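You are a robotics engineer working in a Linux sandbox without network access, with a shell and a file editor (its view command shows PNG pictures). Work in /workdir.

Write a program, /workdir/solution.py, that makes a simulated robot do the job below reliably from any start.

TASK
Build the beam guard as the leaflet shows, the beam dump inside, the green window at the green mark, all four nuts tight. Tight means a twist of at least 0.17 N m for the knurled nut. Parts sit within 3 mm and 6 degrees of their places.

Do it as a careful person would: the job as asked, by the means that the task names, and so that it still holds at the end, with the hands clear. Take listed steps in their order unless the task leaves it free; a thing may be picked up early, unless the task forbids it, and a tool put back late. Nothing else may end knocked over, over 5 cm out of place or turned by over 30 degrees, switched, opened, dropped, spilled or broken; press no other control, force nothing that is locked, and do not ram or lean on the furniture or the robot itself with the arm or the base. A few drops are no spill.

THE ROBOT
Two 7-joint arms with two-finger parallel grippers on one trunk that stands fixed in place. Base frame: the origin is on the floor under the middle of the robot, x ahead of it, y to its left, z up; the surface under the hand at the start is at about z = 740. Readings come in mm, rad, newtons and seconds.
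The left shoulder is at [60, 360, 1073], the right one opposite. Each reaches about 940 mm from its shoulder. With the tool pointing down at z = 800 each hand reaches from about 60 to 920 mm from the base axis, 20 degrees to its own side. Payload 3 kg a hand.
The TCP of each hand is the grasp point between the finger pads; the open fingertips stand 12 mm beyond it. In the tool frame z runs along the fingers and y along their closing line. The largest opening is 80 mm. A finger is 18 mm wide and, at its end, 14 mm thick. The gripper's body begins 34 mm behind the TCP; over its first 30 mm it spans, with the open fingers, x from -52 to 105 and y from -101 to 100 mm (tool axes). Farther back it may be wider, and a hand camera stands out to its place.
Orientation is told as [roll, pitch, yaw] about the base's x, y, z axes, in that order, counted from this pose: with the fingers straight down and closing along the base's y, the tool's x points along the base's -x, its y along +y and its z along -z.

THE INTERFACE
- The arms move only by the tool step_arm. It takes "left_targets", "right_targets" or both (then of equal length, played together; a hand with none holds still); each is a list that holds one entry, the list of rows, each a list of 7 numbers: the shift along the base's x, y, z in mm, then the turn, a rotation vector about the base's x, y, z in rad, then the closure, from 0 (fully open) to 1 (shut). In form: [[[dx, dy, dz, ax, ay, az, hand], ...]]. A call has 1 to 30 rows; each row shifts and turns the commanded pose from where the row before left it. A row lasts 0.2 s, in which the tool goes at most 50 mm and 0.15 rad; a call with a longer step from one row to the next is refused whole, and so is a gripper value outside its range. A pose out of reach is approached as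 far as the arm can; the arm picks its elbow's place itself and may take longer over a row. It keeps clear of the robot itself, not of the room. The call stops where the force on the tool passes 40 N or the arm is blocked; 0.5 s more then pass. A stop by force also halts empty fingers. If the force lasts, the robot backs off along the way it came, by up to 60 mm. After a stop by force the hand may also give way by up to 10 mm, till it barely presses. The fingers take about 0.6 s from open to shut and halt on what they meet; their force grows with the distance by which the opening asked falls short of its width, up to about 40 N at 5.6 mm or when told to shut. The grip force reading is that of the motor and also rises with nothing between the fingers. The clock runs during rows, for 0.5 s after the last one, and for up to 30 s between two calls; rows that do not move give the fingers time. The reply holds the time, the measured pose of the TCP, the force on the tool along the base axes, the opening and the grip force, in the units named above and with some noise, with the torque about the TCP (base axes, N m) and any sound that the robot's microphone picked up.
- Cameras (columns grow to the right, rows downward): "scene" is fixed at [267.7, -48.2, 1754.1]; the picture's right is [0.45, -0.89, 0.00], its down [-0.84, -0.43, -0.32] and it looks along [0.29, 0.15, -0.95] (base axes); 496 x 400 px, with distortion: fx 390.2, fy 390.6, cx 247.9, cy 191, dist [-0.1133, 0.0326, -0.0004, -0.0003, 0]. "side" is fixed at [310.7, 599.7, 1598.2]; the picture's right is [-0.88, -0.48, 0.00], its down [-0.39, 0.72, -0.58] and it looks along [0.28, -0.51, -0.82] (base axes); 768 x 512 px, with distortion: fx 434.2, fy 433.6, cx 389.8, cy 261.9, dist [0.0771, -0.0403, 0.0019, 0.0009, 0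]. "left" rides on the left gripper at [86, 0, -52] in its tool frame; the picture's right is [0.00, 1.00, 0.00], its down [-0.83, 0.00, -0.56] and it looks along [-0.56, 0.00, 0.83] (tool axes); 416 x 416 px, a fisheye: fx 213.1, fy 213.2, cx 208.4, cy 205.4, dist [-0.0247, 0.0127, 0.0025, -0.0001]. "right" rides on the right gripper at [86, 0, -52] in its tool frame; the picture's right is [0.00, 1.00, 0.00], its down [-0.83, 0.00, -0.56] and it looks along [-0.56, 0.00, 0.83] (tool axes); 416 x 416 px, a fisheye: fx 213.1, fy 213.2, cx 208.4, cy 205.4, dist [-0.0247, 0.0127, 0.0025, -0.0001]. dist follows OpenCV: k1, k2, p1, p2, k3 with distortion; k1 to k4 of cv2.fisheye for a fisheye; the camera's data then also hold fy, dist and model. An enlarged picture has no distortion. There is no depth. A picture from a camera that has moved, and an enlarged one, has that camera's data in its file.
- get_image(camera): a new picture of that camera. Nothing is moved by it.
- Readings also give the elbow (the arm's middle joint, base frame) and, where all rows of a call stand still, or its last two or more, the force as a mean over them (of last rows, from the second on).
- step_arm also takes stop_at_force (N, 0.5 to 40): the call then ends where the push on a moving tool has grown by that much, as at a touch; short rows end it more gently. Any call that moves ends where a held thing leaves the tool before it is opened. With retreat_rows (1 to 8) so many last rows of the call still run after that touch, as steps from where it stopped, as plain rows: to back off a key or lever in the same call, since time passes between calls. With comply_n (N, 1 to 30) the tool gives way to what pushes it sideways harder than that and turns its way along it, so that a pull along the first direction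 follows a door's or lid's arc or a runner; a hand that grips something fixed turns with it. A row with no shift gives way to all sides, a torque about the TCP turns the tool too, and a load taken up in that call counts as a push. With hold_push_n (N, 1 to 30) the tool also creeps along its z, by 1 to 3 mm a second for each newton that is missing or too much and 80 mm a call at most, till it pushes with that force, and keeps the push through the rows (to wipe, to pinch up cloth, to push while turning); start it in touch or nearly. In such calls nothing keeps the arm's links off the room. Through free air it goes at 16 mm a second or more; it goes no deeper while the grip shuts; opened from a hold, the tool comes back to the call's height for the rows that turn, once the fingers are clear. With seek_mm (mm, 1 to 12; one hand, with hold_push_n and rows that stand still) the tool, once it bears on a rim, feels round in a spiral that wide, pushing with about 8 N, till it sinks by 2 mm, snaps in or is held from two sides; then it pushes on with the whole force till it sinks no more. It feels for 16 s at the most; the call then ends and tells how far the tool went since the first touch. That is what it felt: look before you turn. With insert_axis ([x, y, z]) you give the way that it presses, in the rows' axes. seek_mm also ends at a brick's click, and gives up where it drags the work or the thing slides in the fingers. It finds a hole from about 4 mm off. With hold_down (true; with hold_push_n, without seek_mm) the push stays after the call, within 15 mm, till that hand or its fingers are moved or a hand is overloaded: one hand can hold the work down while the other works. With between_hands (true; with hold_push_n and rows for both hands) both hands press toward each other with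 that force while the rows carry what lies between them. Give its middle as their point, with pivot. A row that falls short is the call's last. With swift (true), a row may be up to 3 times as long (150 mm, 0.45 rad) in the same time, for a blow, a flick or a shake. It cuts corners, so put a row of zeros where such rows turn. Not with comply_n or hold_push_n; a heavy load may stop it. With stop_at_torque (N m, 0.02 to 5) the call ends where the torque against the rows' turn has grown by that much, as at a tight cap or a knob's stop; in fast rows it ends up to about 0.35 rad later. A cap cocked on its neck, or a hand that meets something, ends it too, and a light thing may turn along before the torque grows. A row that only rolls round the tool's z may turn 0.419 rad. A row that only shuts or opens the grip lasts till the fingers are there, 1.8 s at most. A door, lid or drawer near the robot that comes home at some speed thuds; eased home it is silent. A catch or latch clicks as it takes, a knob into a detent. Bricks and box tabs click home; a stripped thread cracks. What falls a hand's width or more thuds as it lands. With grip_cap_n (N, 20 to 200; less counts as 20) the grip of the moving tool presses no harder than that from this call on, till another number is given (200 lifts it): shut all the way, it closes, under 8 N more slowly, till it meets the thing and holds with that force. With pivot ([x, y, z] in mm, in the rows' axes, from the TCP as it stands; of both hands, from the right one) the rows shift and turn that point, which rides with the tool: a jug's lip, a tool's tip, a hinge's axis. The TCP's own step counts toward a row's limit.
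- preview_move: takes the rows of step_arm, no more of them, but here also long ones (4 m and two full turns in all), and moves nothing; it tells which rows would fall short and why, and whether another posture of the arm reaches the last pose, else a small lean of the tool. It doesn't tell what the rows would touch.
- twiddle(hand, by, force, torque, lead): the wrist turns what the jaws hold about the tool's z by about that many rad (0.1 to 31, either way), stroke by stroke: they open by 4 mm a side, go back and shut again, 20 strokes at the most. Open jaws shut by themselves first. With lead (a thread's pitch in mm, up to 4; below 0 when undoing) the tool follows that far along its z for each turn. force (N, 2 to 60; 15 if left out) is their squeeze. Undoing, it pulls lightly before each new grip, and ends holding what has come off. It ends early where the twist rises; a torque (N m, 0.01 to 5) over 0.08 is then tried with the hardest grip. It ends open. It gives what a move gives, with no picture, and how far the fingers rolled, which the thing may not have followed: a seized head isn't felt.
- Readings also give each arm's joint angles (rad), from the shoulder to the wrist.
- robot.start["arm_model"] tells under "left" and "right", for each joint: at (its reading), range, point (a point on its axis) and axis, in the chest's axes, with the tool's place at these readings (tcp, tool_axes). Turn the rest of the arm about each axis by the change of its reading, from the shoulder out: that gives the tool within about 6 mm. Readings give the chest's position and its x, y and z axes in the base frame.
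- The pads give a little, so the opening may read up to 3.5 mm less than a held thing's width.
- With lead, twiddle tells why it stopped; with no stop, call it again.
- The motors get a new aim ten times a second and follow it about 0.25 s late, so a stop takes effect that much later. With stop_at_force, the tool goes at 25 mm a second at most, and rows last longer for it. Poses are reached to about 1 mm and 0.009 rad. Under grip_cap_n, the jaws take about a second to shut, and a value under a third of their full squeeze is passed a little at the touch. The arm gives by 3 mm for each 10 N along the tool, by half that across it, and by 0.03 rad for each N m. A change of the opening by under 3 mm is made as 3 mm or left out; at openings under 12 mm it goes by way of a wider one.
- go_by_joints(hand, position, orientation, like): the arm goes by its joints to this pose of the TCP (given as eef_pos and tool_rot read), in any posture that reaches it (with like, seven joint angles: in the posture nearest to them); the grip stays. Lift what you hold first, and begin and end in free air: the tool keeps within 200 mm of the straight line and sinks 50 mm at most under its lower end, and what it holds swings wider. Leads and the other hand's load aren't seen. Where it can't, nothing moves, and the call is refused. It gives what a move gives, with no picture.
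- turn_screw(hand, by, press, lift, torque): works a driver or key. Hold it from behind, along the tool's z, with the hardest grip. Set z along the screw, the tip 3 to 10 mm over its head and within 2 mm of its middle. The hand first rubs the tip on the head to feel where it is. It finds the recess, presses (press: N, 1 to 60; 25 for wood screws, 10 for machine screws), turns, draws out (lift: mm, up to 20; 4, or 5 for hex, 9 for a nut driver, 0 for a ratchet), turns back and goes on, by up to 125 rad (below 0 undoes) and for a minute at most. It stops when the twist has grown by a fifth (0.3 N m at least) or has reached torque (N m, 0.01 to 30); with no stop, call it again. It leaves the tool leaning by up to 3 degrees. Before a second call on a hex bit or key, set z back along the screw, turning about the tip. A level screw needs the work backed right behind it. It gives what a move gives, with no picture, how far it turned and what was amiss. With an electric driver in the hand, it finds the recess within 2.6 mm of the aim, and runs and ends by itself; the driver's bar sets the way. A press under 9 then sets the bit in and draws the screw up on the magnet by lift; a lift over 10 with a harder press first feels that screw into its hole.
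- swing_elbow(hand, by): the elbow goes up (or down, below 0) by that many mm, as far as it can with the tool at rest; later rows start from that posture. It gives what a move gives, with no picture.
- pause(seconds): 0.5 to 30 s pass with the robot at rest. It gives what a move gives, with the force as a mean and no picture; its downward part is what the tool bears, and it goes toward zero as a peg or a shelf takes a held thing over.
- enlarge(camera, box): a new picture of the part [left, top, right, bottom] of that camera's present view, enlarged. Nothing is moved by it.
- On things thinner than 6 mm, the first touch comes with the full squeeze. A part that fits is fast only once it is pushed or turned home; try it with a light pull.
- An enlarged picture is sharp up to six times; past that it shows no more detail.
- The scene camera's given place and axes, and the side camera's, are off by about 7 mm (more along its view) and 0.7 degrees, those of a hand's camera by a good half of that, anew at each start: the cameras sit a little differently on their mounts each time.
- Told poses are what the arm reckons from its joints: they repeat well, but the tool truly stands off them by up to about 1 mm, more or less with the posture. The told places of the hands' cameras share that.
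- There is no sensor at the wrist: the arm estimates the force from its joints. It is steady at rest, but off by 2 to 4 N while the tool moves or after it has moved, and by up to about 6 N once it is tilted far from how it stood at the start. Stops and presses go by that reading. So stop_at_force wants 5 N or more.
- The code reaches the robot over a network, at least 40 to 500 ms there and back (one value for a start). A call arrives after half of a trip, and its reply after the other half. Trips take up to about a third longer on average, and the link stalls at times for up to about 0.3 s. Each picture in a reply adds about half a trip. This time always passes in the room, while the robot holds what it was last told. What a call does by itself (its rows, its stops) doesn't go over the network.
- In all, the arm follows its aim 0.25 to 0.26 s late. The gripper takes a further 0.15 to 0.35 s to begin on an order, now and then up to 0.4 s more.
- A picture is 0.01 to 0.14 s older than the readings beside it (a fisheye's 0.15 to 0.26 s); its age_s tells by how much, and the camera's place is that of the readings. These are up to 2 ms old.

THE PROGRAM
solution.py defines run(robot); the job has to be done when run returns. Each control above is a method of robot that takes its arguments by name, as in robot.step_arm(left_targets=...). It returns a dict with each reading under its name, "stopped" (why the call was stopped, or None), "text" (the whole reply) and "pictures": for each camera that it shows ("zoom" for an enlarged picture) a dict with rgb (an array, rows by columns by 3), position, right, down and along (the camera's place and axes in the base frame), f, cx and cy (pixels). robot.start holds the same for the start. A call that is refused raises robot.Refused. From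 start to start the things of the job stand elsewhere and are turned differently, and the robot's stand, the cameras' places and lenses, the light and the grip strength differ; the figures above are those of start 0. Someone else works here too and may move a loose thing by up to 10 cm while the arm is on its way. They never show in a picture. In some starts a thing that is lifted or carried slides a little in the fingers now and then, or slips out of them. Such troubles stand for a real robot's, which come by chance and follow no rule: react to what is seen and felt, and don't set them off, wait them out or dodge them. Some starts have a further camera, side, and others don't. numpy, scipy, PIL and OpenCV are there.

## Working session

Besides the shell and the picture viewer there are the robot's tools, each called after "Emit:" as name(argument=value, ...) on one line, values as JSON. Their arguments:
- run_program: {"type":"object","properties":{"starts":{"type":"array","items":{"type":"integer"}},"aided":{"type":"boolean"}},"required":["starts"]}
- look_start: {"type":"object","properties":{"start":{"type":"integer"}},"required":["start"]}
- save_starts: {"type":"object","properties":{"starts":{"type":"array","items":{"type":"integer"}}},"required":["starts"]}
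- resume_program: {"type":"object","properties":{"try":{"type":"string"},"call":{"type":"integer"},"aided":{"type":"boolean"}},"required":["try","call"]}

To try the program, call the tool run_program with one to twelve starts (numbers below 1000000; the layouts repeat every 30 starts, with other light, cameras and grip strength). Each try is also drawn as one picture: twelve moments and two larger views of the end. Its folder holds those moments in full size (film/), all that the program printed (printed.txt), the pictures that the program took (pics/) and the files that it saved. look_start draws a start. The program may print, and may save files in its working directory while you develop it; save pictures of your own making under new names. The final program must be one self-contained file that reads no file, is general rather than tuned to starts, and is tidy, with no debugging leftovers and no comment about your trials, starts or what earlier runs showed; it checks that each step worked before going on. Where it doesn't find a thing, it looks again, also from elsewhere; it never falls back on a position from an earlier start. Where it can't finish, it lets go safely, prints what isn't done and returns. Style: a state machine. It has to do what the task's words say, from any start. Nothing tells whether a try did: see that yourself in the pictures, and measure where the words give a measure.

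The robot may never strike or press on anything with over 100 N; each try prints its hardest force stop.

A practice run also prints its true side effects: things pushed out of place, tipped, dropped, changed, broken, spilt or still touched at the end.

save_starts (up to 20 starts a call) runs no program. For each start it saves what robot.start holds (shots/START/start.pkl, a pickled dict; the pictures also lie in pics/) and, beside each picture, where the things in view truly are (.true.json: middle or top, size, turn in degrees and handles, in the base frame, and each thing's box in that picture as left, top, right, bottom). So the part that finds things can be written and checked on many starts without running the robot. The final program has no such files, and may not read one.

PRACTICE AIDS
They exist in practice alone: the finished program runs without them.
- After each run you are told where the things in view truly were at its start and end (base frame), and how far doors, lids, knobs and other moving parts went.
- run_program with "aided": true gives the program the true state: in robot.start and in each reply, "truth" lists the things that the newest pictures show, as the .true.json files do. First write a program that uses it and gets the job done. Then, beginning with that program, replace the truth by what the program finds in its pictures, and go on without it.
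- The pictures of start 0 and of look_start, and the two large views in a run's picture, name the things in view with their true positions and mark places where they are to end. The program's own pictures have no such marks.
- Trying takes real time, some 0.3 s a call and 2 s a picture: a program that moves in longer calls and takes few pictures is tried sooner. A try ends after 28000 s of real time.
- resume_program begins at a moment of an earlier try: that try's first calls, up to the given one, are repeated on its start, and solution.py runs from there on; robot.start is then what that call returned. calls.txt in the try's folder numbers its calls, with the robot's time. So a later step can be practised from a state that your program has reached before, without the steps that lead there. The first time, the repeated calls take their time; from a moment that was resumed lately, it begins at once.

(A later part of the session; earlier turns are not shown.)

```bash
cd /workdir; cat src/g_job.py src/z_dev.py; cat mk.sh; ls dev runs | head -120
```

```text
# ---------------------------------------------------------------- the job

OVERHEAD = TABLE + 162      # above this, only the leaflets and the wall are in the way
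LOOKOUT = TABLE + 240
FINE = (3, 2, 1.2, 0.8, 0.5)
TRIALS = [(0, 0), (0, 0), (0, 0.9), (0, -0.9), (1.2, 0), (-1.2, 0), (1.2, 1.6), (-1.2, -1.6), (-1.2, 1.6), (1.2, -1.6)]
TWIST = 0.25                # N m, at which a nut counts as tight
MOST_SETBACKS = 10


class State(Enum):
    SURVEY = auto()
    PLAN = auto()
    PULL = auto()
    PICK = auto()
    SET_DOWN = auto()
    INSERT = auto()
    CHECK = auto()
    TIGHTEN = auto()
    RECOVER = auto()
    DONE = auto()
    GIVE_UP = auto()


class Job:
    def __init__(self, robot):
        self.robot = robot
        self.arms = [Arm(robot, "left"), Arm(robot, "right")]
        self.bench = Bench()
        self.planner = Planner(self.bench, self.arms)
        self.errand = None
        self.sighted_by = None      # the arm that measured the base last
        self.tightened = dict.fromkeys(STEPS[-1], 0)
        self.setbacks = 0

    def run(self):
        state = State.SURVEY
        while state not in (State.DONE, State.GIVE_UP):
            try:
                state = getattr(self, state.name.lower())()
            except (Setback, self.robot.Refused) as trouble:
                print(f"{state.name}: {trouble}")
                self.setbacks += 1
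                state = State.RECOVER if self.setbacks < MOST_SETBACKS else State.GIVE_UP
        self.finish()

    # ------------------------------------------------ getting about

    def travel(self, arm, goal):
        """Goes up and across, as low as is clear, and ends over the goal."""
        skin, solids = arm.skin(), self.bench.solids()
        floor = OVERHEAD - min((skin @ pose[2, :3]).min() for pose in (arm.aim, goal))
        end = at_height(goal, max(floor, goal[2, 3]))
        routes = [[arm.aim, *(arm.within_reach(at_height(pose, max(z, pose[2, 3]))) for pose in (arm.aim, end)), end]
                  for z in (floor, max(floor, TABLE + 290), TABLE + 390)]
        route = max(routes, key=lambda route: min(12, *(clearance(apply(pose, skin), solids) for a, b in zip(route[1:], route[2:])
                                                        for pose in arm.path(a, b, 20, 0.2))))
        for pose in route[1:-1]:
            if norm(pose - arm.aim) > 1 and norm(pose - end) > 0.01:
                arm.move(pose)
        arm.move(end, rest=2)

    def park(self, arm):
        place = frame(380, 540 * arm.outward, TABLE + 360)
        if apart(arm.pose, place) > 20:
            self.travel(arm, place)

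    def clear_way(self, arm):
        for other in self.arms:
            if other is not arm:
                self.park(other)

    def look_out(self, arm, hand, height=LOOKOUT):
        """Takes the hand, upright, to a height over a pose, or as near as it reaches."""
        self.travel(arm, arm.within_reach(frame(*hand[:2, 3], height, yaw_of(hand))))

    # ------------------------------------------------ measuring

    def calibrate(self, arm):
        base, views = at_height(self.bench.base, PLATE_TOP), []
        self.clear_way(arm)
        for roll, aside in ((2.0, 0), (0.7, 60), (0.7, -60), (-0.7, 0), (-2.0, 0)):
            yaw = arm.middle_yaw(base) + roll * arm.outward
            self.look_out(arm, frame(*base[:3, 3], yaw) @ frame(30, aside), TABLE + 280)
            views.append(arm.look(apply(base, corners((88, 88, 0))), 20))
        mount, base, support = fit_mount(views, base_shape, base)
        if support < 0.4:
            raise Setback("the base is not where it was seen")
        arm.mount, arm.calibrated, self.bench.base, self.sighted_by = mount, True, base, arm

    def sight_base(self, arm, detail=None):
        """Measures the base anew from where the hand is, with a close view of the given point."""
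        bench = self.bench
        views = [arm.look(Thing(BASE, bench.base).corners(), 10)]
        if detail is not None:
            views.append(arm.look(detail[None], 22))
        pose, support = bench.fit_base(views, bench.base, (6, 4, *FINE))
        if support < 0.35:
            raise Setback("the base is not where it was seen")
        bench.base, self.sighted_by = pose, arm
        return views

    def sight_load(self, arm):
        """Measures how the held part sits in the fingers now."""
        kind, guess = arm.load.kind, arm.pose @ arm.load.pose
        if not arm.holds(kind):
            raise Setback(f"the {kind.name} has slipped out")
        view = arm.look(Thing(kind, guess).corners(), 15)
        view.screen = arm.solids(load=False)
        spread = (3, 0.5, 6, 0.005, 0.05, 0.01 if kind.period else 0)
        pose, support = max((fit([view], kind.shape, raised(guess, -slid), spread, FINE) for slid in (0, 4, 8, 12)),
                            key=lambda pair: pair[1] - 0.005 * abs(pair[0][2, 3] - guess[2, 3]))
        if support < kind.sure:
            raise Setback(f"the {kind.name} does not sit in the fingers as it should")
        arm.load.pose = inv(view.hand) @ pose

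    def sight_loose(self, arm, thing, views, reaches):
        pose, support = measure(views, thing.kind, thing.pose, reaches, self.bench.solids([thing]))
        if support < thing.kind.sure:
            raise Setback(f"the {thing.kind.name} is not where it was seen")
        thing.pose = pose

    def step_aside(self, arm, distance):
        """Moves the hand sideways for a second angle of view, to the side with more reach."""
        self.travel(arm, max((arm.aim @ frame(0, side * distance) for side in (1, -1)), key=lambda pose: min(arm.slack(pose), 50) - pose[0, 3] / 99))

    def sight_seat(self, arm, seat, guess):
        """Measures a part on the base from two places over it. Gives its pose on the base, or None if it is not there."""
        bench = self.bench
        self.sight_base(arm)
        part = Thing(seat.kind, bench.base @ guess)
        top = part.corners()[part.corners()[:, 2] > part.pose[2, 3] - 40]
        views = [arm.look(top, 15)]
        self.step_aside(arm, 80)
        views.append(arm.look(top, 15))
        others = bench.guard(fitted={other: pose for other, pose in bench.fitted.items() if other is not seat})
        solids = [solid for thing in others for solid in thing.solids()]
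        pose, support = max((fit(views, seat.kind.shape, raised(part.pose, up), spread_of(seat.kind, 2, 6, 0, 0.04), FINE, solids)
                             for up in (0, -3, 5)), key=lambda pair: pair[1])
        return inv(bench.base) @ pose if support > seat.kind.sure else None

    # ------------------------------------------------ states

    def survey(self):
        """Looks over the bench from four places, which differ each time."""
        bench, shots = self.bench, []
        dx, dy = 50 * np.sin(2.0 * self.setbacks), 60 * np.sin(1.3 * self.setbacks)
        for x, arm in product((436, 680), self.arms):
            self.look_out(arm, frame(x + dx, 215 * arm.outward + dy), TABLE + 390)
            shots.append((arm, arm.overview()))
        views = [view for _, view in shots]
        bench.find_leaflets(views)
        bench.find_base(views)
        self.sighted_by = None
        for arm in self.arms:
            if not arm.calibrated:
                self.calibrate(arm)
        for arm, view in shots:
            view.pose = view.hand @ arm.mount
        bench.find_leaflets(views)
        bench.map_room(views)
        bench.find_parts(views)
        return State.PLAN

    def plan(self):
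        bench = self.bench
        if not bench.fitted and self.planner.out_of_reach(bench.base) > -8:
            return State.PULL
        if any(seat in bench.fitted and not rounds for seat, rounds in self.tightened.items()):
            return State.TIGHTEN
        for step in STEPS:
            if seats := [seat for seat in step if seat not in bench.fitted]:
                self.errand = self.planner.next_errand(seats)
                if self.errand is None:
                    raise Setback(f"no {seats[0].kind.name} is to be had")
                return State.PICK
        return State.TIGHTEN if min(self.tightened.values()) < 2 else State.DONE

    def pull(self):
        """Draws the bare base into reach with the shut fingers in its round pocket."""
        bench = self.bench
        start = bench.base
        way = np.array([-min(self.planner.out_of_reach(start) + 22, 44), 0, 0])
        hands = [(arm, frame(*start[:2, 3], PLATE_TOP + 8.5, yaw_of(start)) @ turn) for arm in self.arms for turn in QUARTERS]
        arm, hand = min(hands, key=lambda pair: self.planner.strain(*pair, 0, 40, bench.solids()[:-5] + Thing(BASE, start).solids()[1:]))
        self.clear_way(arm)
        self.look_out(arm, hand)
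        self.sight_base(arm)
        hand = bench.base @ inv(start) @ hand
        arm.open_to(0)
        arm.move(raised(hand, 15), step=12)
        if arm.lower(hand, 7) > 2:
            raise Setback("the fingers missed the pocket")
        arm.move(frame(*way) @ frame(-5) @ hand, step=3, stop_at_force=30)
        arm.move(frame(5) @ arm.aim)
        bench.base = frame(*(arm.pose - hand)[:2, 3]) @ bench.base
        self.look_out(arm, arm.aim)
        arm.open_to(80)
        self.sight_base(arm)
        return State.PLAN

    def pick(self):
        errand, bench = self.errand, self.bench
        arm, thing, kind = errand.arm, errand.thing, errand.thing.kind
        self.clear_way(arm)
        if errand.seat and self.sighted_by is not arm:
            place = inv(bench.base) @ errand.target
            self.look_out(arm, frame(*bench.base[:3, 3], yaw_of(errand.target @ errand.grip)))
            self.sight_base(arm)
            errand.target = bench.base @ place
        self.look_out(arm, errand.origin @ errand.grip)
        arm.open_to(kind.opening)
        self.watch_posts(arm, thing)
        views = [arm.look(thing.corners(), 20)]
        self.step_aside(arm, 70)
        views.append(arm.look(thing.corners(), 20))
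        self.sight_loose(arm, thing, views, (8, 5, 3, 2, 1.2))
        if self.differs(errand):
            return State.PLAN
        hand = kind.like(thing.pose, errand.origin) @ errand.grip
        self.travel(arm, hand)
        arm.move(raised(hand, 45), step=15, rest=2)
        views.append(arm.look(thing.corners(), 10))
        self.sight_loose(arm, thing, views[1:], FINE)
        if self.differs(errand):
            return State.PLAN
        errand.origin = kind.like(thing.pose, errand.origin)
        hand = errand.origin @ errand.grip
        arm.settle(raised(hand, kind.depth + 20))
        if arm.lower(hand, 7) > 3:
            raise Setback(f"the fingers met something beside the {kind.name}")
        hold = inv(arm.pose) @ errand.origin
        arm.open_to(0)
        if not arm.holds(kind):
            raise Setback(f"the fingers did not close on the {kind.name}")
        bench.loose.remove(thing)
        arm.load = Thing(kind, hold)
        arm.move(raised(arm.aim, 30), step=8)
        return State.INSERT if errand.seat else State.SET_DOWN

    def differs(self, errand):
        """Whether the thing lies so unlike the plan that it needs a new one."""
        change = untwist(inv(errand.origin) @ errand.thing.kind.like(errand.thing.pose, errand.origin))
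        return norm(change[:2]) > 4 or norm(change[3:]) > 0.15

    def watch_posts(self, arm, thing):
        """Makes sure that no post has been stood where the hand is to come down."""
        bench, (x, y) = self.bench, thing.pose[:2, 3]
        view = arm.look(apply(frame(x, y, POST.top, yaw_of(arm.pose)), corners((80, 125, 0))), 0)
        known = [other for other in bench.loose if other.kind is POST]
        if known:
            for pose, support in bench.sightings(view, POST, (x - 140, y - 140, x + 140, y + 140), 4, bench.solids(known)):
                if support > 0.55 and min(apart(pose, other.pose) for other in known) > 10:
                    raise Setback("a post is not where it was seen")

    def put(self, arm, aim, entry):
        """Lowers the held part to the pose that aim() gives, feeling round for the way in, and lets go."""
        kind = arm.load.kind
        for offset in TRIALS:
            target = aim()
            self.sight_load(arm)
            hand = target @ frame(*offset) @ inv(arm.load.pose)
            arm.move(raised(hand, entry + 10), step=12)
            arm.settle(raised(hand, entry + 5))
            above = arm.lower(raised(hand, -3), 7) - 3
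            if above < min(entry - 3, 9):
                arm.open_to(kind.opening)
                arm.load = None
                arm.move(raised(arm.aim, 30), step=10)
                return target
            print(f"The {kind.name} stops {above:.0f} mm over its place.")
            arm.move(raised(arm.aim, max(entry + 10 - above, 10)), step=10)
        raise Setback(f"the {kind.name} does not go in")

    def put_loose(self, arm, target):
        def aim():
            self.travel(arm, target @ inv(arm.load.pose))
            return target

        kind = arm.load.kind
        self.put(arm, aim, 25)
        self.bench.loose.append(Thing(kind, frame(*target[:2, 3], kind.top, yaw_of(target)), shifted=True))

    def set_down(self):
        self.put_loose(self.errand.arm, raised(self.errand.target, -3))
        return State.PLAN

    def insert(self):
        def aim():
            self.travel(arm, bench.base @ place @ inv(arm.load.pose))
            self.sight_base(arm, apply(bench.base, [*place[:2, 3], ROD_TOP - 5]) if seat.kind in (POST, NUT) else None)
            return bench.base @ place

        bench, arm, seat = self.bench, self.errand.arm, self.errand.seat
        place = inv(bench.base) @ self.errand.target
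        self.errand.target = self.put(arm, aim, seat.entry)
        return State.CHECK

    def check(self):
        """Looks whether the part is in its seat. If it sits badly it counts as loose, to be taken again."""
        errand, bench = self.errand, self.bench
        arm, seat = errand.arm, errand.seat
        self.errand = None
        guess = raised(inv(bench.base) @ errand.target, 6 if seat.kind is NUT else 0)
        self.clear_way(arm)
        self.look_out(arm, errand.target @ errand.grip)
        bench.fitted[seat] = guess
        try:
            pose = self.sight_seat(arm, seat, guess)
        finally:
            del bench.fitted[seat]
        if pose is None:
            return State.SURVEY
        error = untwist(inv(guess) @ pose)
        if norm(error[:2]) < (4 if seat.kind in (PANEL, WINDOW) else 2.5) and error[2] < 2.5 and abs(error[5]) < 0.09:
            bench.fitted[seat] = pose
            return State.PLAN
        bench.loose.append(Thing(seat.kind, bench.base @ pose))
        self.setbacks += 1
        return State.PLAN if self.setbacks < MOST_SETBACKS else State.GIVE_UP

    def tighten(self):
        """Turns a nut down stroke by stroke, until it has withstood the twist twice and is seen to sit on the roof."""
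        bench = self.bench
        seat = min((seat for seat in self.tightened if seat in bench.fitted), key=self.tightened.get)
        solids = bench.solids(guard=bench.guard(fitted={other: pose for other, pose in bench.fitted.items() if other is not seat}))
        nut = bench.base @ bench.fitted[seat]
        arm, sweep = max(((arm, self.planner.sweep(arm, nut, solids)) for arm in self.arms),
                         key=lambda pair: len(pair[1]) + 6 * (pair[0] is self.sighted_by))
        if len(sweep) < 3:
            raise Setback("there is no room to turn a nut")
        self.clear_way(arm)
        self.look_out(arm, sweep[0], OVERHEAD + 30)
        arm.open_to(NUT.opening)
        self.sight_nut(arm, seat, 0)
        nut = bench.base @ bench.fitted[seat]
        first = frame(*nut[:3, 3], yaw_of(sweep[0])) @ NUT.grip(0)
        stroke = arm.roll(sweep[0]) - arm.roll(sweep[-1])
        self.travel(arm, first)
        arm.settle(raised(first, 20))
        if arm.lower(first, 7) > 3:
            raise Setback("the fingers met something beside the nut")
        left, held, turned = max(bench.fitted[seat][2, 3] - seat.pose[2, 3], 0), self.tightened[seat], 0.0
        while held < 2 and turned < 2 * np.pi * (left + 2.5):
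            arm.move(raised(first, -min(turned / (2 * np.pi), left)))
            arm.open_to(0)
            if not arm.holds(NUT):
                raise Setback("the fingers did not close on the nut")
            start = arm.roll(arm.pose)
            stopped = arm.move(arm.aim @ frame(yaw=-min(stroke, 1.2) if held else -stroke), turn=0.06 if held else 0.41, stop_at_torque=TWIST)
            held = held + 1 if stopped else 0
            turned += start - arm.roll(arm.pose)
            arm.open_to(NUT.opening)
            arm.move(arm.aim @ frame(yaw=start - arm.roll(arm.aim)), turn=0.41)
        self.look_out(arm, arm.aim, OVERHEAD + 30)
        self.sight_nut(arm, seat, left)
        if held < 2 or bench.fitted[seat][2, 3] > seat.pose[2, 3] + 1.5:
            self.tightened[seat] = 0
            raise Setback("a nut is not tight yet")
        self.tightened[seat] += 1
        return State.PLAN

    def sight_nut(self, arm, seat, sunk):
        pose = self.sight_seat(arm, seat, raised(self.bench.fitted[seat], -sunk))
        if pose is None:
            raise Setback("a nut is not to be seen on its rod")
        self.bench.fitted[seat] = pose

    def recover(self):
        """Puts back what is still held and takes the hands up."""
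        dropped = False
        for arm in self.arms:
            if arm.load and arm.holds(arm.load.kind):
                self.put_loose(arm, self.errand.origin)
            dropped |= arm.load is not None
            if arm.closure == 1:
                arm.open_to(max(arm.gap + 14, 30))
            arm.load = None
            self.park(arm)
            arm.open_to(80)
        return State.CHECK if dropped and self.errand.seat else State.SURVEY

    def finish(self):
        try:
            self.recover()
        except (Setback, self.robot.Refused) as trouble:
            print(f"The hands could not be cleared: {trouble}")
        undone = [f"{seat.kind.name} not fitted" for seat in SEATS if seat not in self.bench.fitted]
        undone += ["nut not tight" for seat, rounds in self.tightened.items() if seat in self.bench.fitted and not rounds]
        print("Not done: " + ", ".join(undone) if undone else "The beam guard is built and its nuts are tight.")


def run(robot):
    Job(robot).run()


# ======== development only
import pickle, time, traceback, sys
np.set_printoptions(suppress=True,precision=2,linewidth=200)
def S(p): return np.r_[p[:3,3],np.degrees(Rotation.from_matrix(p[:3,:3]).as_euler('xyz'))]
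class Rec:
    def __init__(s,robot):
        s.robot=robot; s.start=robot.start; s.Refused=robot.Refused; s.log=[]; s.tag=None; s.n=0; s.t=0; s.q7=9
    def __getattr__(s,name):
        def call(**k):
            d=getattr(s.robot,name)(**k); s.n+=1; s.t=d.get('time_s',s.t)
            e={a:b for a,b in d.items() if a!='pictures'}
            e['pictures']={c:{**p,'rgb':cv2.imencode('.jpg',p['rgb'],[1,95])[1]} for c,p in d.get('pictures',{}).items()}
            s.log.append((s.tag,name,k,e))
            if d.get('stopped') and 'asked' not in d['stopped']: note('STOP',d['stopped'][:150])
            for l in d['text'].split('\n'):
                if l.lower().startswith(('sound','heard','micro')) or 'thud' in l or 'crack' in l: note('SOUND',l[:100])
            return d
        return call
REC=None; LINES=[]; FITS=[]
def note(*a): LINES.append(f'{REC.n} {REC.t:.0f} '+' '.join(map(str,a)))
_print=print
def print(*a): note('PRINT',*a); _print(*a)
def _wrap(cls,name,after):
    f=getattr(cls,name)
    def g(self,*a,**k):
        r=f(self,*a,**k); after(self,r,*a,**k); return r
    setattr(cls,name,g)
def _state(name):
    f=getattr(Job,name)
    def g(self):
        REC.tag=name; e=self.errand
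        if name!='plan': note('==',name.upper(),*((e.thing.kind.name,e.arm.side,S(e.origin),'->',S(e.target),f'strain {e.strain:.1f}') if name=='pick' else ()))
        pickle.dump(dict(n=REC.n,state=name,bench=dict(base=self.bench.base,fitted=[(SEATS.index(s),p) for s,p in self.bench.fitted.items()],loose=[(t.kind.name,t.pose) for t in self.bench.loose],leaflets=[t.pose for t in self.bench.leaflets]),mounts=[a.mount for a in self.arms]),open('states.pkl','ab'))
        return f(self)
    setattr(Job,name,g)
for _n in State:
    if hasattr(Job,_n.name.lower()): _state(_n.name.lower())
def _win(s,v,*a): v.n=REC.n; REC.log[-1][3]['mount']=s.mount; REC.log[-1][3]['hand']=v.hand
_wrap(Arm,'window',_win)
_wrap(Arm,'lower',lambda s,r,*a,**k:note(f'   lower {r:.1f}',np.array(REC.log[-1][3][s.side+'_ft_force'])))
def _mv(s,r,*a,**k):
    if 'stop_at_torque' in k: e=REC.log[-1][3]; note('   stroke',r,f'roll {s.roll(s.pose):.2f} q7 {e[s.side+"_joint angles"][6]} z {s.pose[2,3]:.1f} gap {s.gap} grip {e[s.side+"_grasp_force"]}',np.array(e[s.side+'_ft_force']))
_wrap(Arm,'move',_mv)
_wrap(Job,'calibrate',lambda s,r,arm:note('   mount',arm.side,S(inv(MOUNT)@arm.mount),S(s.bench.base)))
_wrap(Bench,'find_parts',lambda s,r,v:note('   parts',*[f'{t.kind.name[-4:]}{S(t.pose)[[0,1,2,4]].round().astype(int)}' for t in s.loose],'leaf',*[S(t.pose)[[0,1,5]].round() for t in s.leaflets]))
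_fit=fit; _best={}
def fit(views,shape,guess,spread,reaches,solids=()):
    r=_fit(views,shape,guess,spread,reaches,solids)
    if r[1]>=_best.get(shape,(0,0,0,-1))[3]: _best[shape]=([getattr(v,'n',None) for v in views],guess,r[0],r[1],list(solids)+views[-1].screen)
    return r
def _sight(name):
    f=getattr(Job,name)
    def g(self,arm,*a):
        _best.clear(); old=arm.load.pose if arm.load else None
        try: return f(self,arm,*a)
        finally:
            for k in (BASE,DUMP,POST,PANEL,WINDOW,ROOF,NUT):
                if k.shape in _best and (k is not BASE or name=='sight_base'):
                    ns,gs,p,s,sol=_best[k.shape]; FITS.append((name,k.name,ns,p,s,[(x.pose,x.half,x.radius) for x in sol]))
                    note('  ',name[6:],k.name[-4:],f'{s:.2f}',*((S(arm.load.pose),) if name=='sight_load' else (S(inv(self.bench.base)@p),) if name=='sight_seat' else (S(p)[[0,1,2,4,5]],'d',S(inv(gs)@p)[[0,1,2,5]])))
    setattr(Job,name,g)
for _n in ('sight_base','sight_load','sight_loose','sight_seat'): _sight(_n)
def run(robot):
    global REC
    REC=Rec(robot)
    try: Job(REC).run()
    except Exception: note(traceback.format_exc()); _print(traceback.format_exc()[-600:])
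    finally:
        pickle.dump(REC.log,open('log.pkl','wb')); pickle.dump(FITS,open('fits.pkl','wb')); open('notes.txt','w').write('\n'.join(LINES)+'\n')
cd /workdir/src; cat a_*.py b_*.py c_*.py d_*.py e_*.py f_*.py g_*.py $1 > ../solution.py; python3 -c "import sys; sys.path.insert(0,'/workdir'); import solution"
dev:
arm0.py
base0.py
calls.py
core0.py
dr.py
ed.py
fit0.py
fv.py
ld.py
p1.py
p2.py
rp.py
st.py
sv.py
t1.py
t10.py
t11.py
t12.py
t13.py
t14.py
t15.py
t16.py
t17.py
t18.py
t19.py
t2.py
t20.py
t21.py
t22.py
t23.py
t3.py
t4.py
t5.py
t6.py
t7.py
t8.py
t9.py
tr.py
vis.py

runs:
003_start0
004_start0
005_start0
006_start0
007_start11
007_start12
007_start15
007_start17
007_start2
007_start23
007_start26
007_start5
007_start7
007_start9
008_start0
009_start0
010_start0
011_start0
012_start0
013_start0
014_start0
014_start1
014_start3
015_start0
015_start1
015_start10
015_start13
015_start14
015_start16
015_start2
015_start4
015_start5
015_start6
015_start8
015_start9
016_start1
016_start2
016_start5
016_start6
017_start0
017_start1
017_start10
017_start13
017_start14
017_start16
017_start19
017_start4
017_start5
017_start6
017_start8
017_start9
```

```bash
cd /workdir; cat dev/ed.py dev/st.py dev/t23.py dev/rp.py dev/fv.py dev/calls.py dev/dr.py dev/t13.py
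```

```text
def ed(name,*pairs):
    p='/workdir/src/'+name; s=open(p).read()
    for a,b in zip(pairs[::2],pairs[1::2]):
        if isinstance(a,tuple):
            i=s.index(a[0]); j=s.index(a[1],i) if a[1] else len(s); s=s[:i]+b+s[j:]
        else:
            assert s.count(a)==1,(name,s.count(a),a); s=s.replace(a,b)
    open(p,'w').write(s)
from rp import *
def job_at(run,n,state='plan'):
    s=[s for s in states(run) if s['n']==n and s['state']==state][-1]
    j=Job(Replay(run,n)); b=j.bench; B=s['bench']; b.base=B['base']; b.fitted={SEATS[i]:p for i,p in B['fitted']}
    b.loose=[Thing(KINDS[k],p) for k,p in B['loose']]; b.leaflets=[Thing(LEAFLET,p) for p in B['leaflets']]; b.room=np.full((200,300),99.)
    for a,m in zip(j.arms,s['mounts']): a.mount=m; a.calibrated=True; a.read([e[3] for e in LOG(run)[:n] if 'left_eef_pos' in e[3]][-1]); a.aim=a.pose
    return j
def surveys(run):
    """stitched views of each survey: list of (call, views)"""
    L=LOG(run); out=[]
    for s in states(run):
        if s['state']=='survey':
            ns=[i for i in range(s['n']+1,min(s['n']+45,len(L)+1)) if L[i-1][1]=='enlarge' and L[i-1][0]=='survey'][:16]
            if len(ns)<16: continue
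            M=dict(zip(('left','right'),states(run)[-1]['mounts']))
            out.append((s['n'],[stitch([view(run,n) for n in ns[i:i+4]],M[L[ns[i]-1][2]['camera']]) for i in range(0,16,4)]))
    return out
def crop(v,c,r,size=300,im=None):
    u=v.project(np.array([c],float))[0]; k=r*v.f/norm(v.eye-c); im=rgb(v) if im is None else im
    M=np.array([[size/2/k,0,size/2-u[0]*size/2/k],[0,size/2/k,size/2-u[1]*size/2/k]]); return cv2.warpAffine(im,M,(size,size),flags=cv2.INTER_CUBIC)
from st import *
out=[]
for run,c,k,kind in(('017_start13',(473,-74,790),1+1,POST),('017_start19',(428,-340,755),1,POST),('017_start5',(666,-32,772),1,DUMP),('014_start1',None,-1,DUMP),('017_start6',(486,105,747),-1,NUT)):
    n,V=surveys(run)[k]
    s=[s for s in states(run) if s['n']>n and s['state']=='plan'][0]; j=job_at(run,s['n']); b=j.bench
    if c is None: c=b.base[:3,3]
    b.loose=[t for t in b.loose if not(t.kind is kind and norm(t.pose[:2,3]-c[:2])<60)]
    t=time.time(); R=hunt(V,kind,(c[0]-200,c[1]-200,c[0]+200,c[1]+200),b.solids()); print(run,f'{time.time()-t:.0f}s',*[(apply(p,kind.middle).round(),round(np.degrees(tilt_of(p))),round(float(s),2)) for p,s in R[:3]])
    v=min(V,key=lambda v:norm(v.project(np.array([c],float))[0]-np.array(v.log.shape[1::-1])/2))
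    out+=[(run[4:],crop(v,c,100,240,draw(v,kind.shape,R[0][0]) if R else None)),('like',crop(v,c,100,240,np.dstack([(np.nan_to_num(likeness(v,kind,b.solids()),nan=.5)*255).astype(np.uint8)]*3)))]
show(out,cols=5)
# replays a run's replies through the present sources
from fv import *
exec(open('/workdir/src/g_job.py').read())
class End(BaseException): pass
class Replay:
    class Refused(Exception): pass
    def __init__(s,run,first=0):
        n=int(run.split('start')[1]); s.start=pickle.load(open(f'/workdir/shots/{n%30}/start.pkl','rb')); s.log=LOG(run); s.n=first
    def __getattr__(s,name):
        def call(**k):
            if s.n>=len(s.log) or s.log[s.n][1]!=name: raise End()
            e=s.log[s.n][3]; s.n+=1
            return {**e,'pictures':{c:{**p,'rgb':cv2.imdecode(p['rgb'],1)} for c,p in e['pictures'].items()}}
        return call
if __name__=='__main__':
  for run in sys.argv[1:]:
    j=Job(Replay(run)); t=time.time()
    try:
        j.survey(); T=truth(int(run.split('start')[1])%30); t1=time.time()
        out=[]
        for th in j.bench.loose:
            c=apply(th.pose,[0,0,-(th.kind.top-TABLE)/2 if th.kind not in(PANEL,WINDOW) else -52])
            d=min(np.abs(np.array(x.get('centre',x.get('top')))-c).max() for x in T if x['name']==NAMES[th.kind])
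            if d>2.5 or tilt_of(th.pose)>.1: out.append(f'{th.kind.name}{S(th.pose)[[0,1,2,4]].round()} {d:.1f}')
        s=j.plan(); print(run,len(j.bench.loose),out,s.name,j.errand and j.errand.thing.kind.name,f'{t1-t:.0f}s {time.time()-t1:.0f}s',flush=True)
    except End: print(run,'end',j.robot.n)
from sv import *
KINDS={k.name:k for k in (BASE,DUMP,POST,PANEL,WINDOW,ROOF,NUT)}
_L={}
def LOG(run):
    if run not in _L: _L[run]=load('/workdir/runs/'+run)
    return _L[run]
def view(run,n,mount=None):
    e=LOG(run)[n-1][3]; p=e['pictures']['zoom']
    v=View(np.log(cv2.imdecode(p['rgb'],1).astype(np.float32)+12),p['f'],(p['cx'],p['cy']),e['hand'],e['mount'] if mount is None else mount); v.n=n; return v
def fits(run): return [(a,KINDS[k],ns,p,s,[Solid(*x) for x in sol]) for a,k,ns,p,s,sol in pickle.load(open(f'/workdir/runs/{run}/fits.pkl','rb'))]
def states(run):
    f=open(f'/workdir/runs/{run}/states.pkl','rb'); out=[]
    while True:
        try: out.append(pickle.load(f))
        except EOFError: return out
if __name__=='__main__':
    out=[]
    for arg in sys.argv[1:]:
        run,ns=arg.split(':'); F=fits(run)
        for n in map(int,ns.split(',')):
            v=view(run,n); f=[f for f in F if n in f[2]]
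            out.append((f'{run[9:]}:{n} '+(f'{f[-1][0][6:]} {f[-1][4]:.2f}' if f else ''),draw(v,f[-1][1].shape,f[-1][3],solids=f[-1][5]) if f else rgb(v)))
    show(out,cols=min(4,len(out)),scale=.9)
from ld import *
L=load(sys.argv[1] if '/' in sys.argv[1] else '/workdir/runs/'+sys.argv[1])
for r in sys.argv[2:]:
  a,b=map(int,r.split('-'))
  for i,(tag,name,k,e) in enumerate(L,1):
    if a<=i<=b and name=='step_arm':
        s='left' if 'left_targets' in k else 'right'; R=np.array(k[s+'_targets'][0])
        print(i,e['time_s'],s[0],len(R),R[:,:6].sum(0).round(1)[[0,1,2,5]],np.array(e[s+'_eef_pos']),e[s+'_tool_rot'][2],np.array(e[s+'_ft_force']),e[s+'_wrist_torque'][2],e[s+'_finger_gap'],e[s+'_grasp_force'],(e['stopped'] or '')[11:18],e.get('heard',''))
# carries: kind, duration, slides, drops
from ld import *
import re
for run in sys.argv[1:]:
    L=load('/workdir/runs/'+run); N=open(f'/workdir/runs/{run}/notes.txt').read().split('\n')
    picks=[(int(l.split()[0]),l.split('PICK ')[1].split(' [')[0]) for l in N if '== PICK' in l]
    loads=[(int(l.split()[0]),float(re.findall(r'[-\d.]+',l.split('[')[1])[2])) for l in N if '   load ' in l]
    out=[]; hold=None
    for i,(tag,name,k,e) in enumerate(L,1):
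        if name!='step_arm': continue
        s='left' if 'left_targets' in k else 'right'; c=k[s+'_targets'][0][-1][6]
        if hold is None and c==1 and tag=='pick' and e[s+'_finger_gap']>2: hold=(i,e['time_s'],[p for p in picks if p[0]<i][-1][1],e[s+'_eef_pos'],e[s+'_grasp_force'])
        elif hold and (c<1 or 'left the tool' in (e['stopped'] or '')) and s in hold[2]:
            z=[l[1] for l in loads if hold[0]<l[0]<=i]; d='left the tool' in (e['stopped'] or '')
            out.append(f"{hold[2].split()[-2][:4]}:{e['time_s']-hold[1]:.0f}s"+(f"({z[0]:.0f}"+(f">{z[-1]:.0f})" if len(z)>1 else ')') if z else '')+(f" DROP@{i} dz={e[s+'_eef_pos'][2]-hold[3][2]:.0f} dxy={np.hypot(*(np.array(e[s+'_eef_pos'])-hold[3])[:2]):.0f} t={e['time_s']:.0f};" if d else '')); g=hold[4]; hold=None
    print(run,f'grip {g:.0f}',*out)
from sv import *
class R:
    def __init__(s,n): s.start=pickle.load(open(f'/workdir/shots/{n}/start.pkl','rb'))
for n in map(int,sys.argv[1:]):
    V=survey(n); T=truth(n); B=Bench(); r=R(n); arms=[Arm(r,'left'),Arm(r,'right')]
    B.find_leaflets(V); B.find_base(V); B.map_room(V); B.find_parts(V); P=Planner(B,arms)
    for th in B.loose:
        t=min((t for t in T if t['name']==NAMES[th.kind]),key=lambda t:norm(th.pose[:2,3]-t['centre'][:2]))
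        if t['tilt']<20: th.pose=frame(*t['centre'][:2],t['foot_top_z'][1],np.radians(t['yaw']))
    t=[t for t in T if t['name']=='guard base'][0]; B.base=frame(*t['centre'][:2],754,np.radians(t['yaw']))
    print('==',n,'out of reach',round(P.out_of_reach(B.base)),end=' | '); t0=time.time()
    if P.out_of_reach(B.base)>-8: B.base=frame(-40)@B.base
    for i in range(25):
        seats=next((x for x in([s for s in st if s not in B.fitted] for st in STEPS) if x),None)
        if not seats: break
        e=P.next_errand(seats)
        if not e: print('STUCK',seats[0].kind.name); break
        k=e.thing.kind
        if e.seat:
            B.loose.remove(e.thing); B.fitted[e.seat]=e.seat.pose; print(k.name[-2]+e.arm.side[0],end="")
            if k is NUT: print('',[len(P.sweep(a,e.target,B.solids(guard=B.guard(fitted={s:p for s,p in B.fitted.items() if s is not e.seat})))) for a in arms],end='')
            print(end=', ')
        else:
            print(f'[shift {k.name} {e.arm.side[0]} {e.strain:.1f} {S(e.origin)[:2].round()}->{S(e.target)[:2].round()} hand {tilt_of(e.origin@e.grip):.2f} {tilt_of(e.target@e.grip):.2f} tip {tilt_of(e.target):.1f}]',end=', '); e.thing.shifted=True; e.thing.pose=frame(*e.target[:2,3],k.top,yaw_of(e.target))
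    print(f'{time.time()-t0:.0f}s')
```

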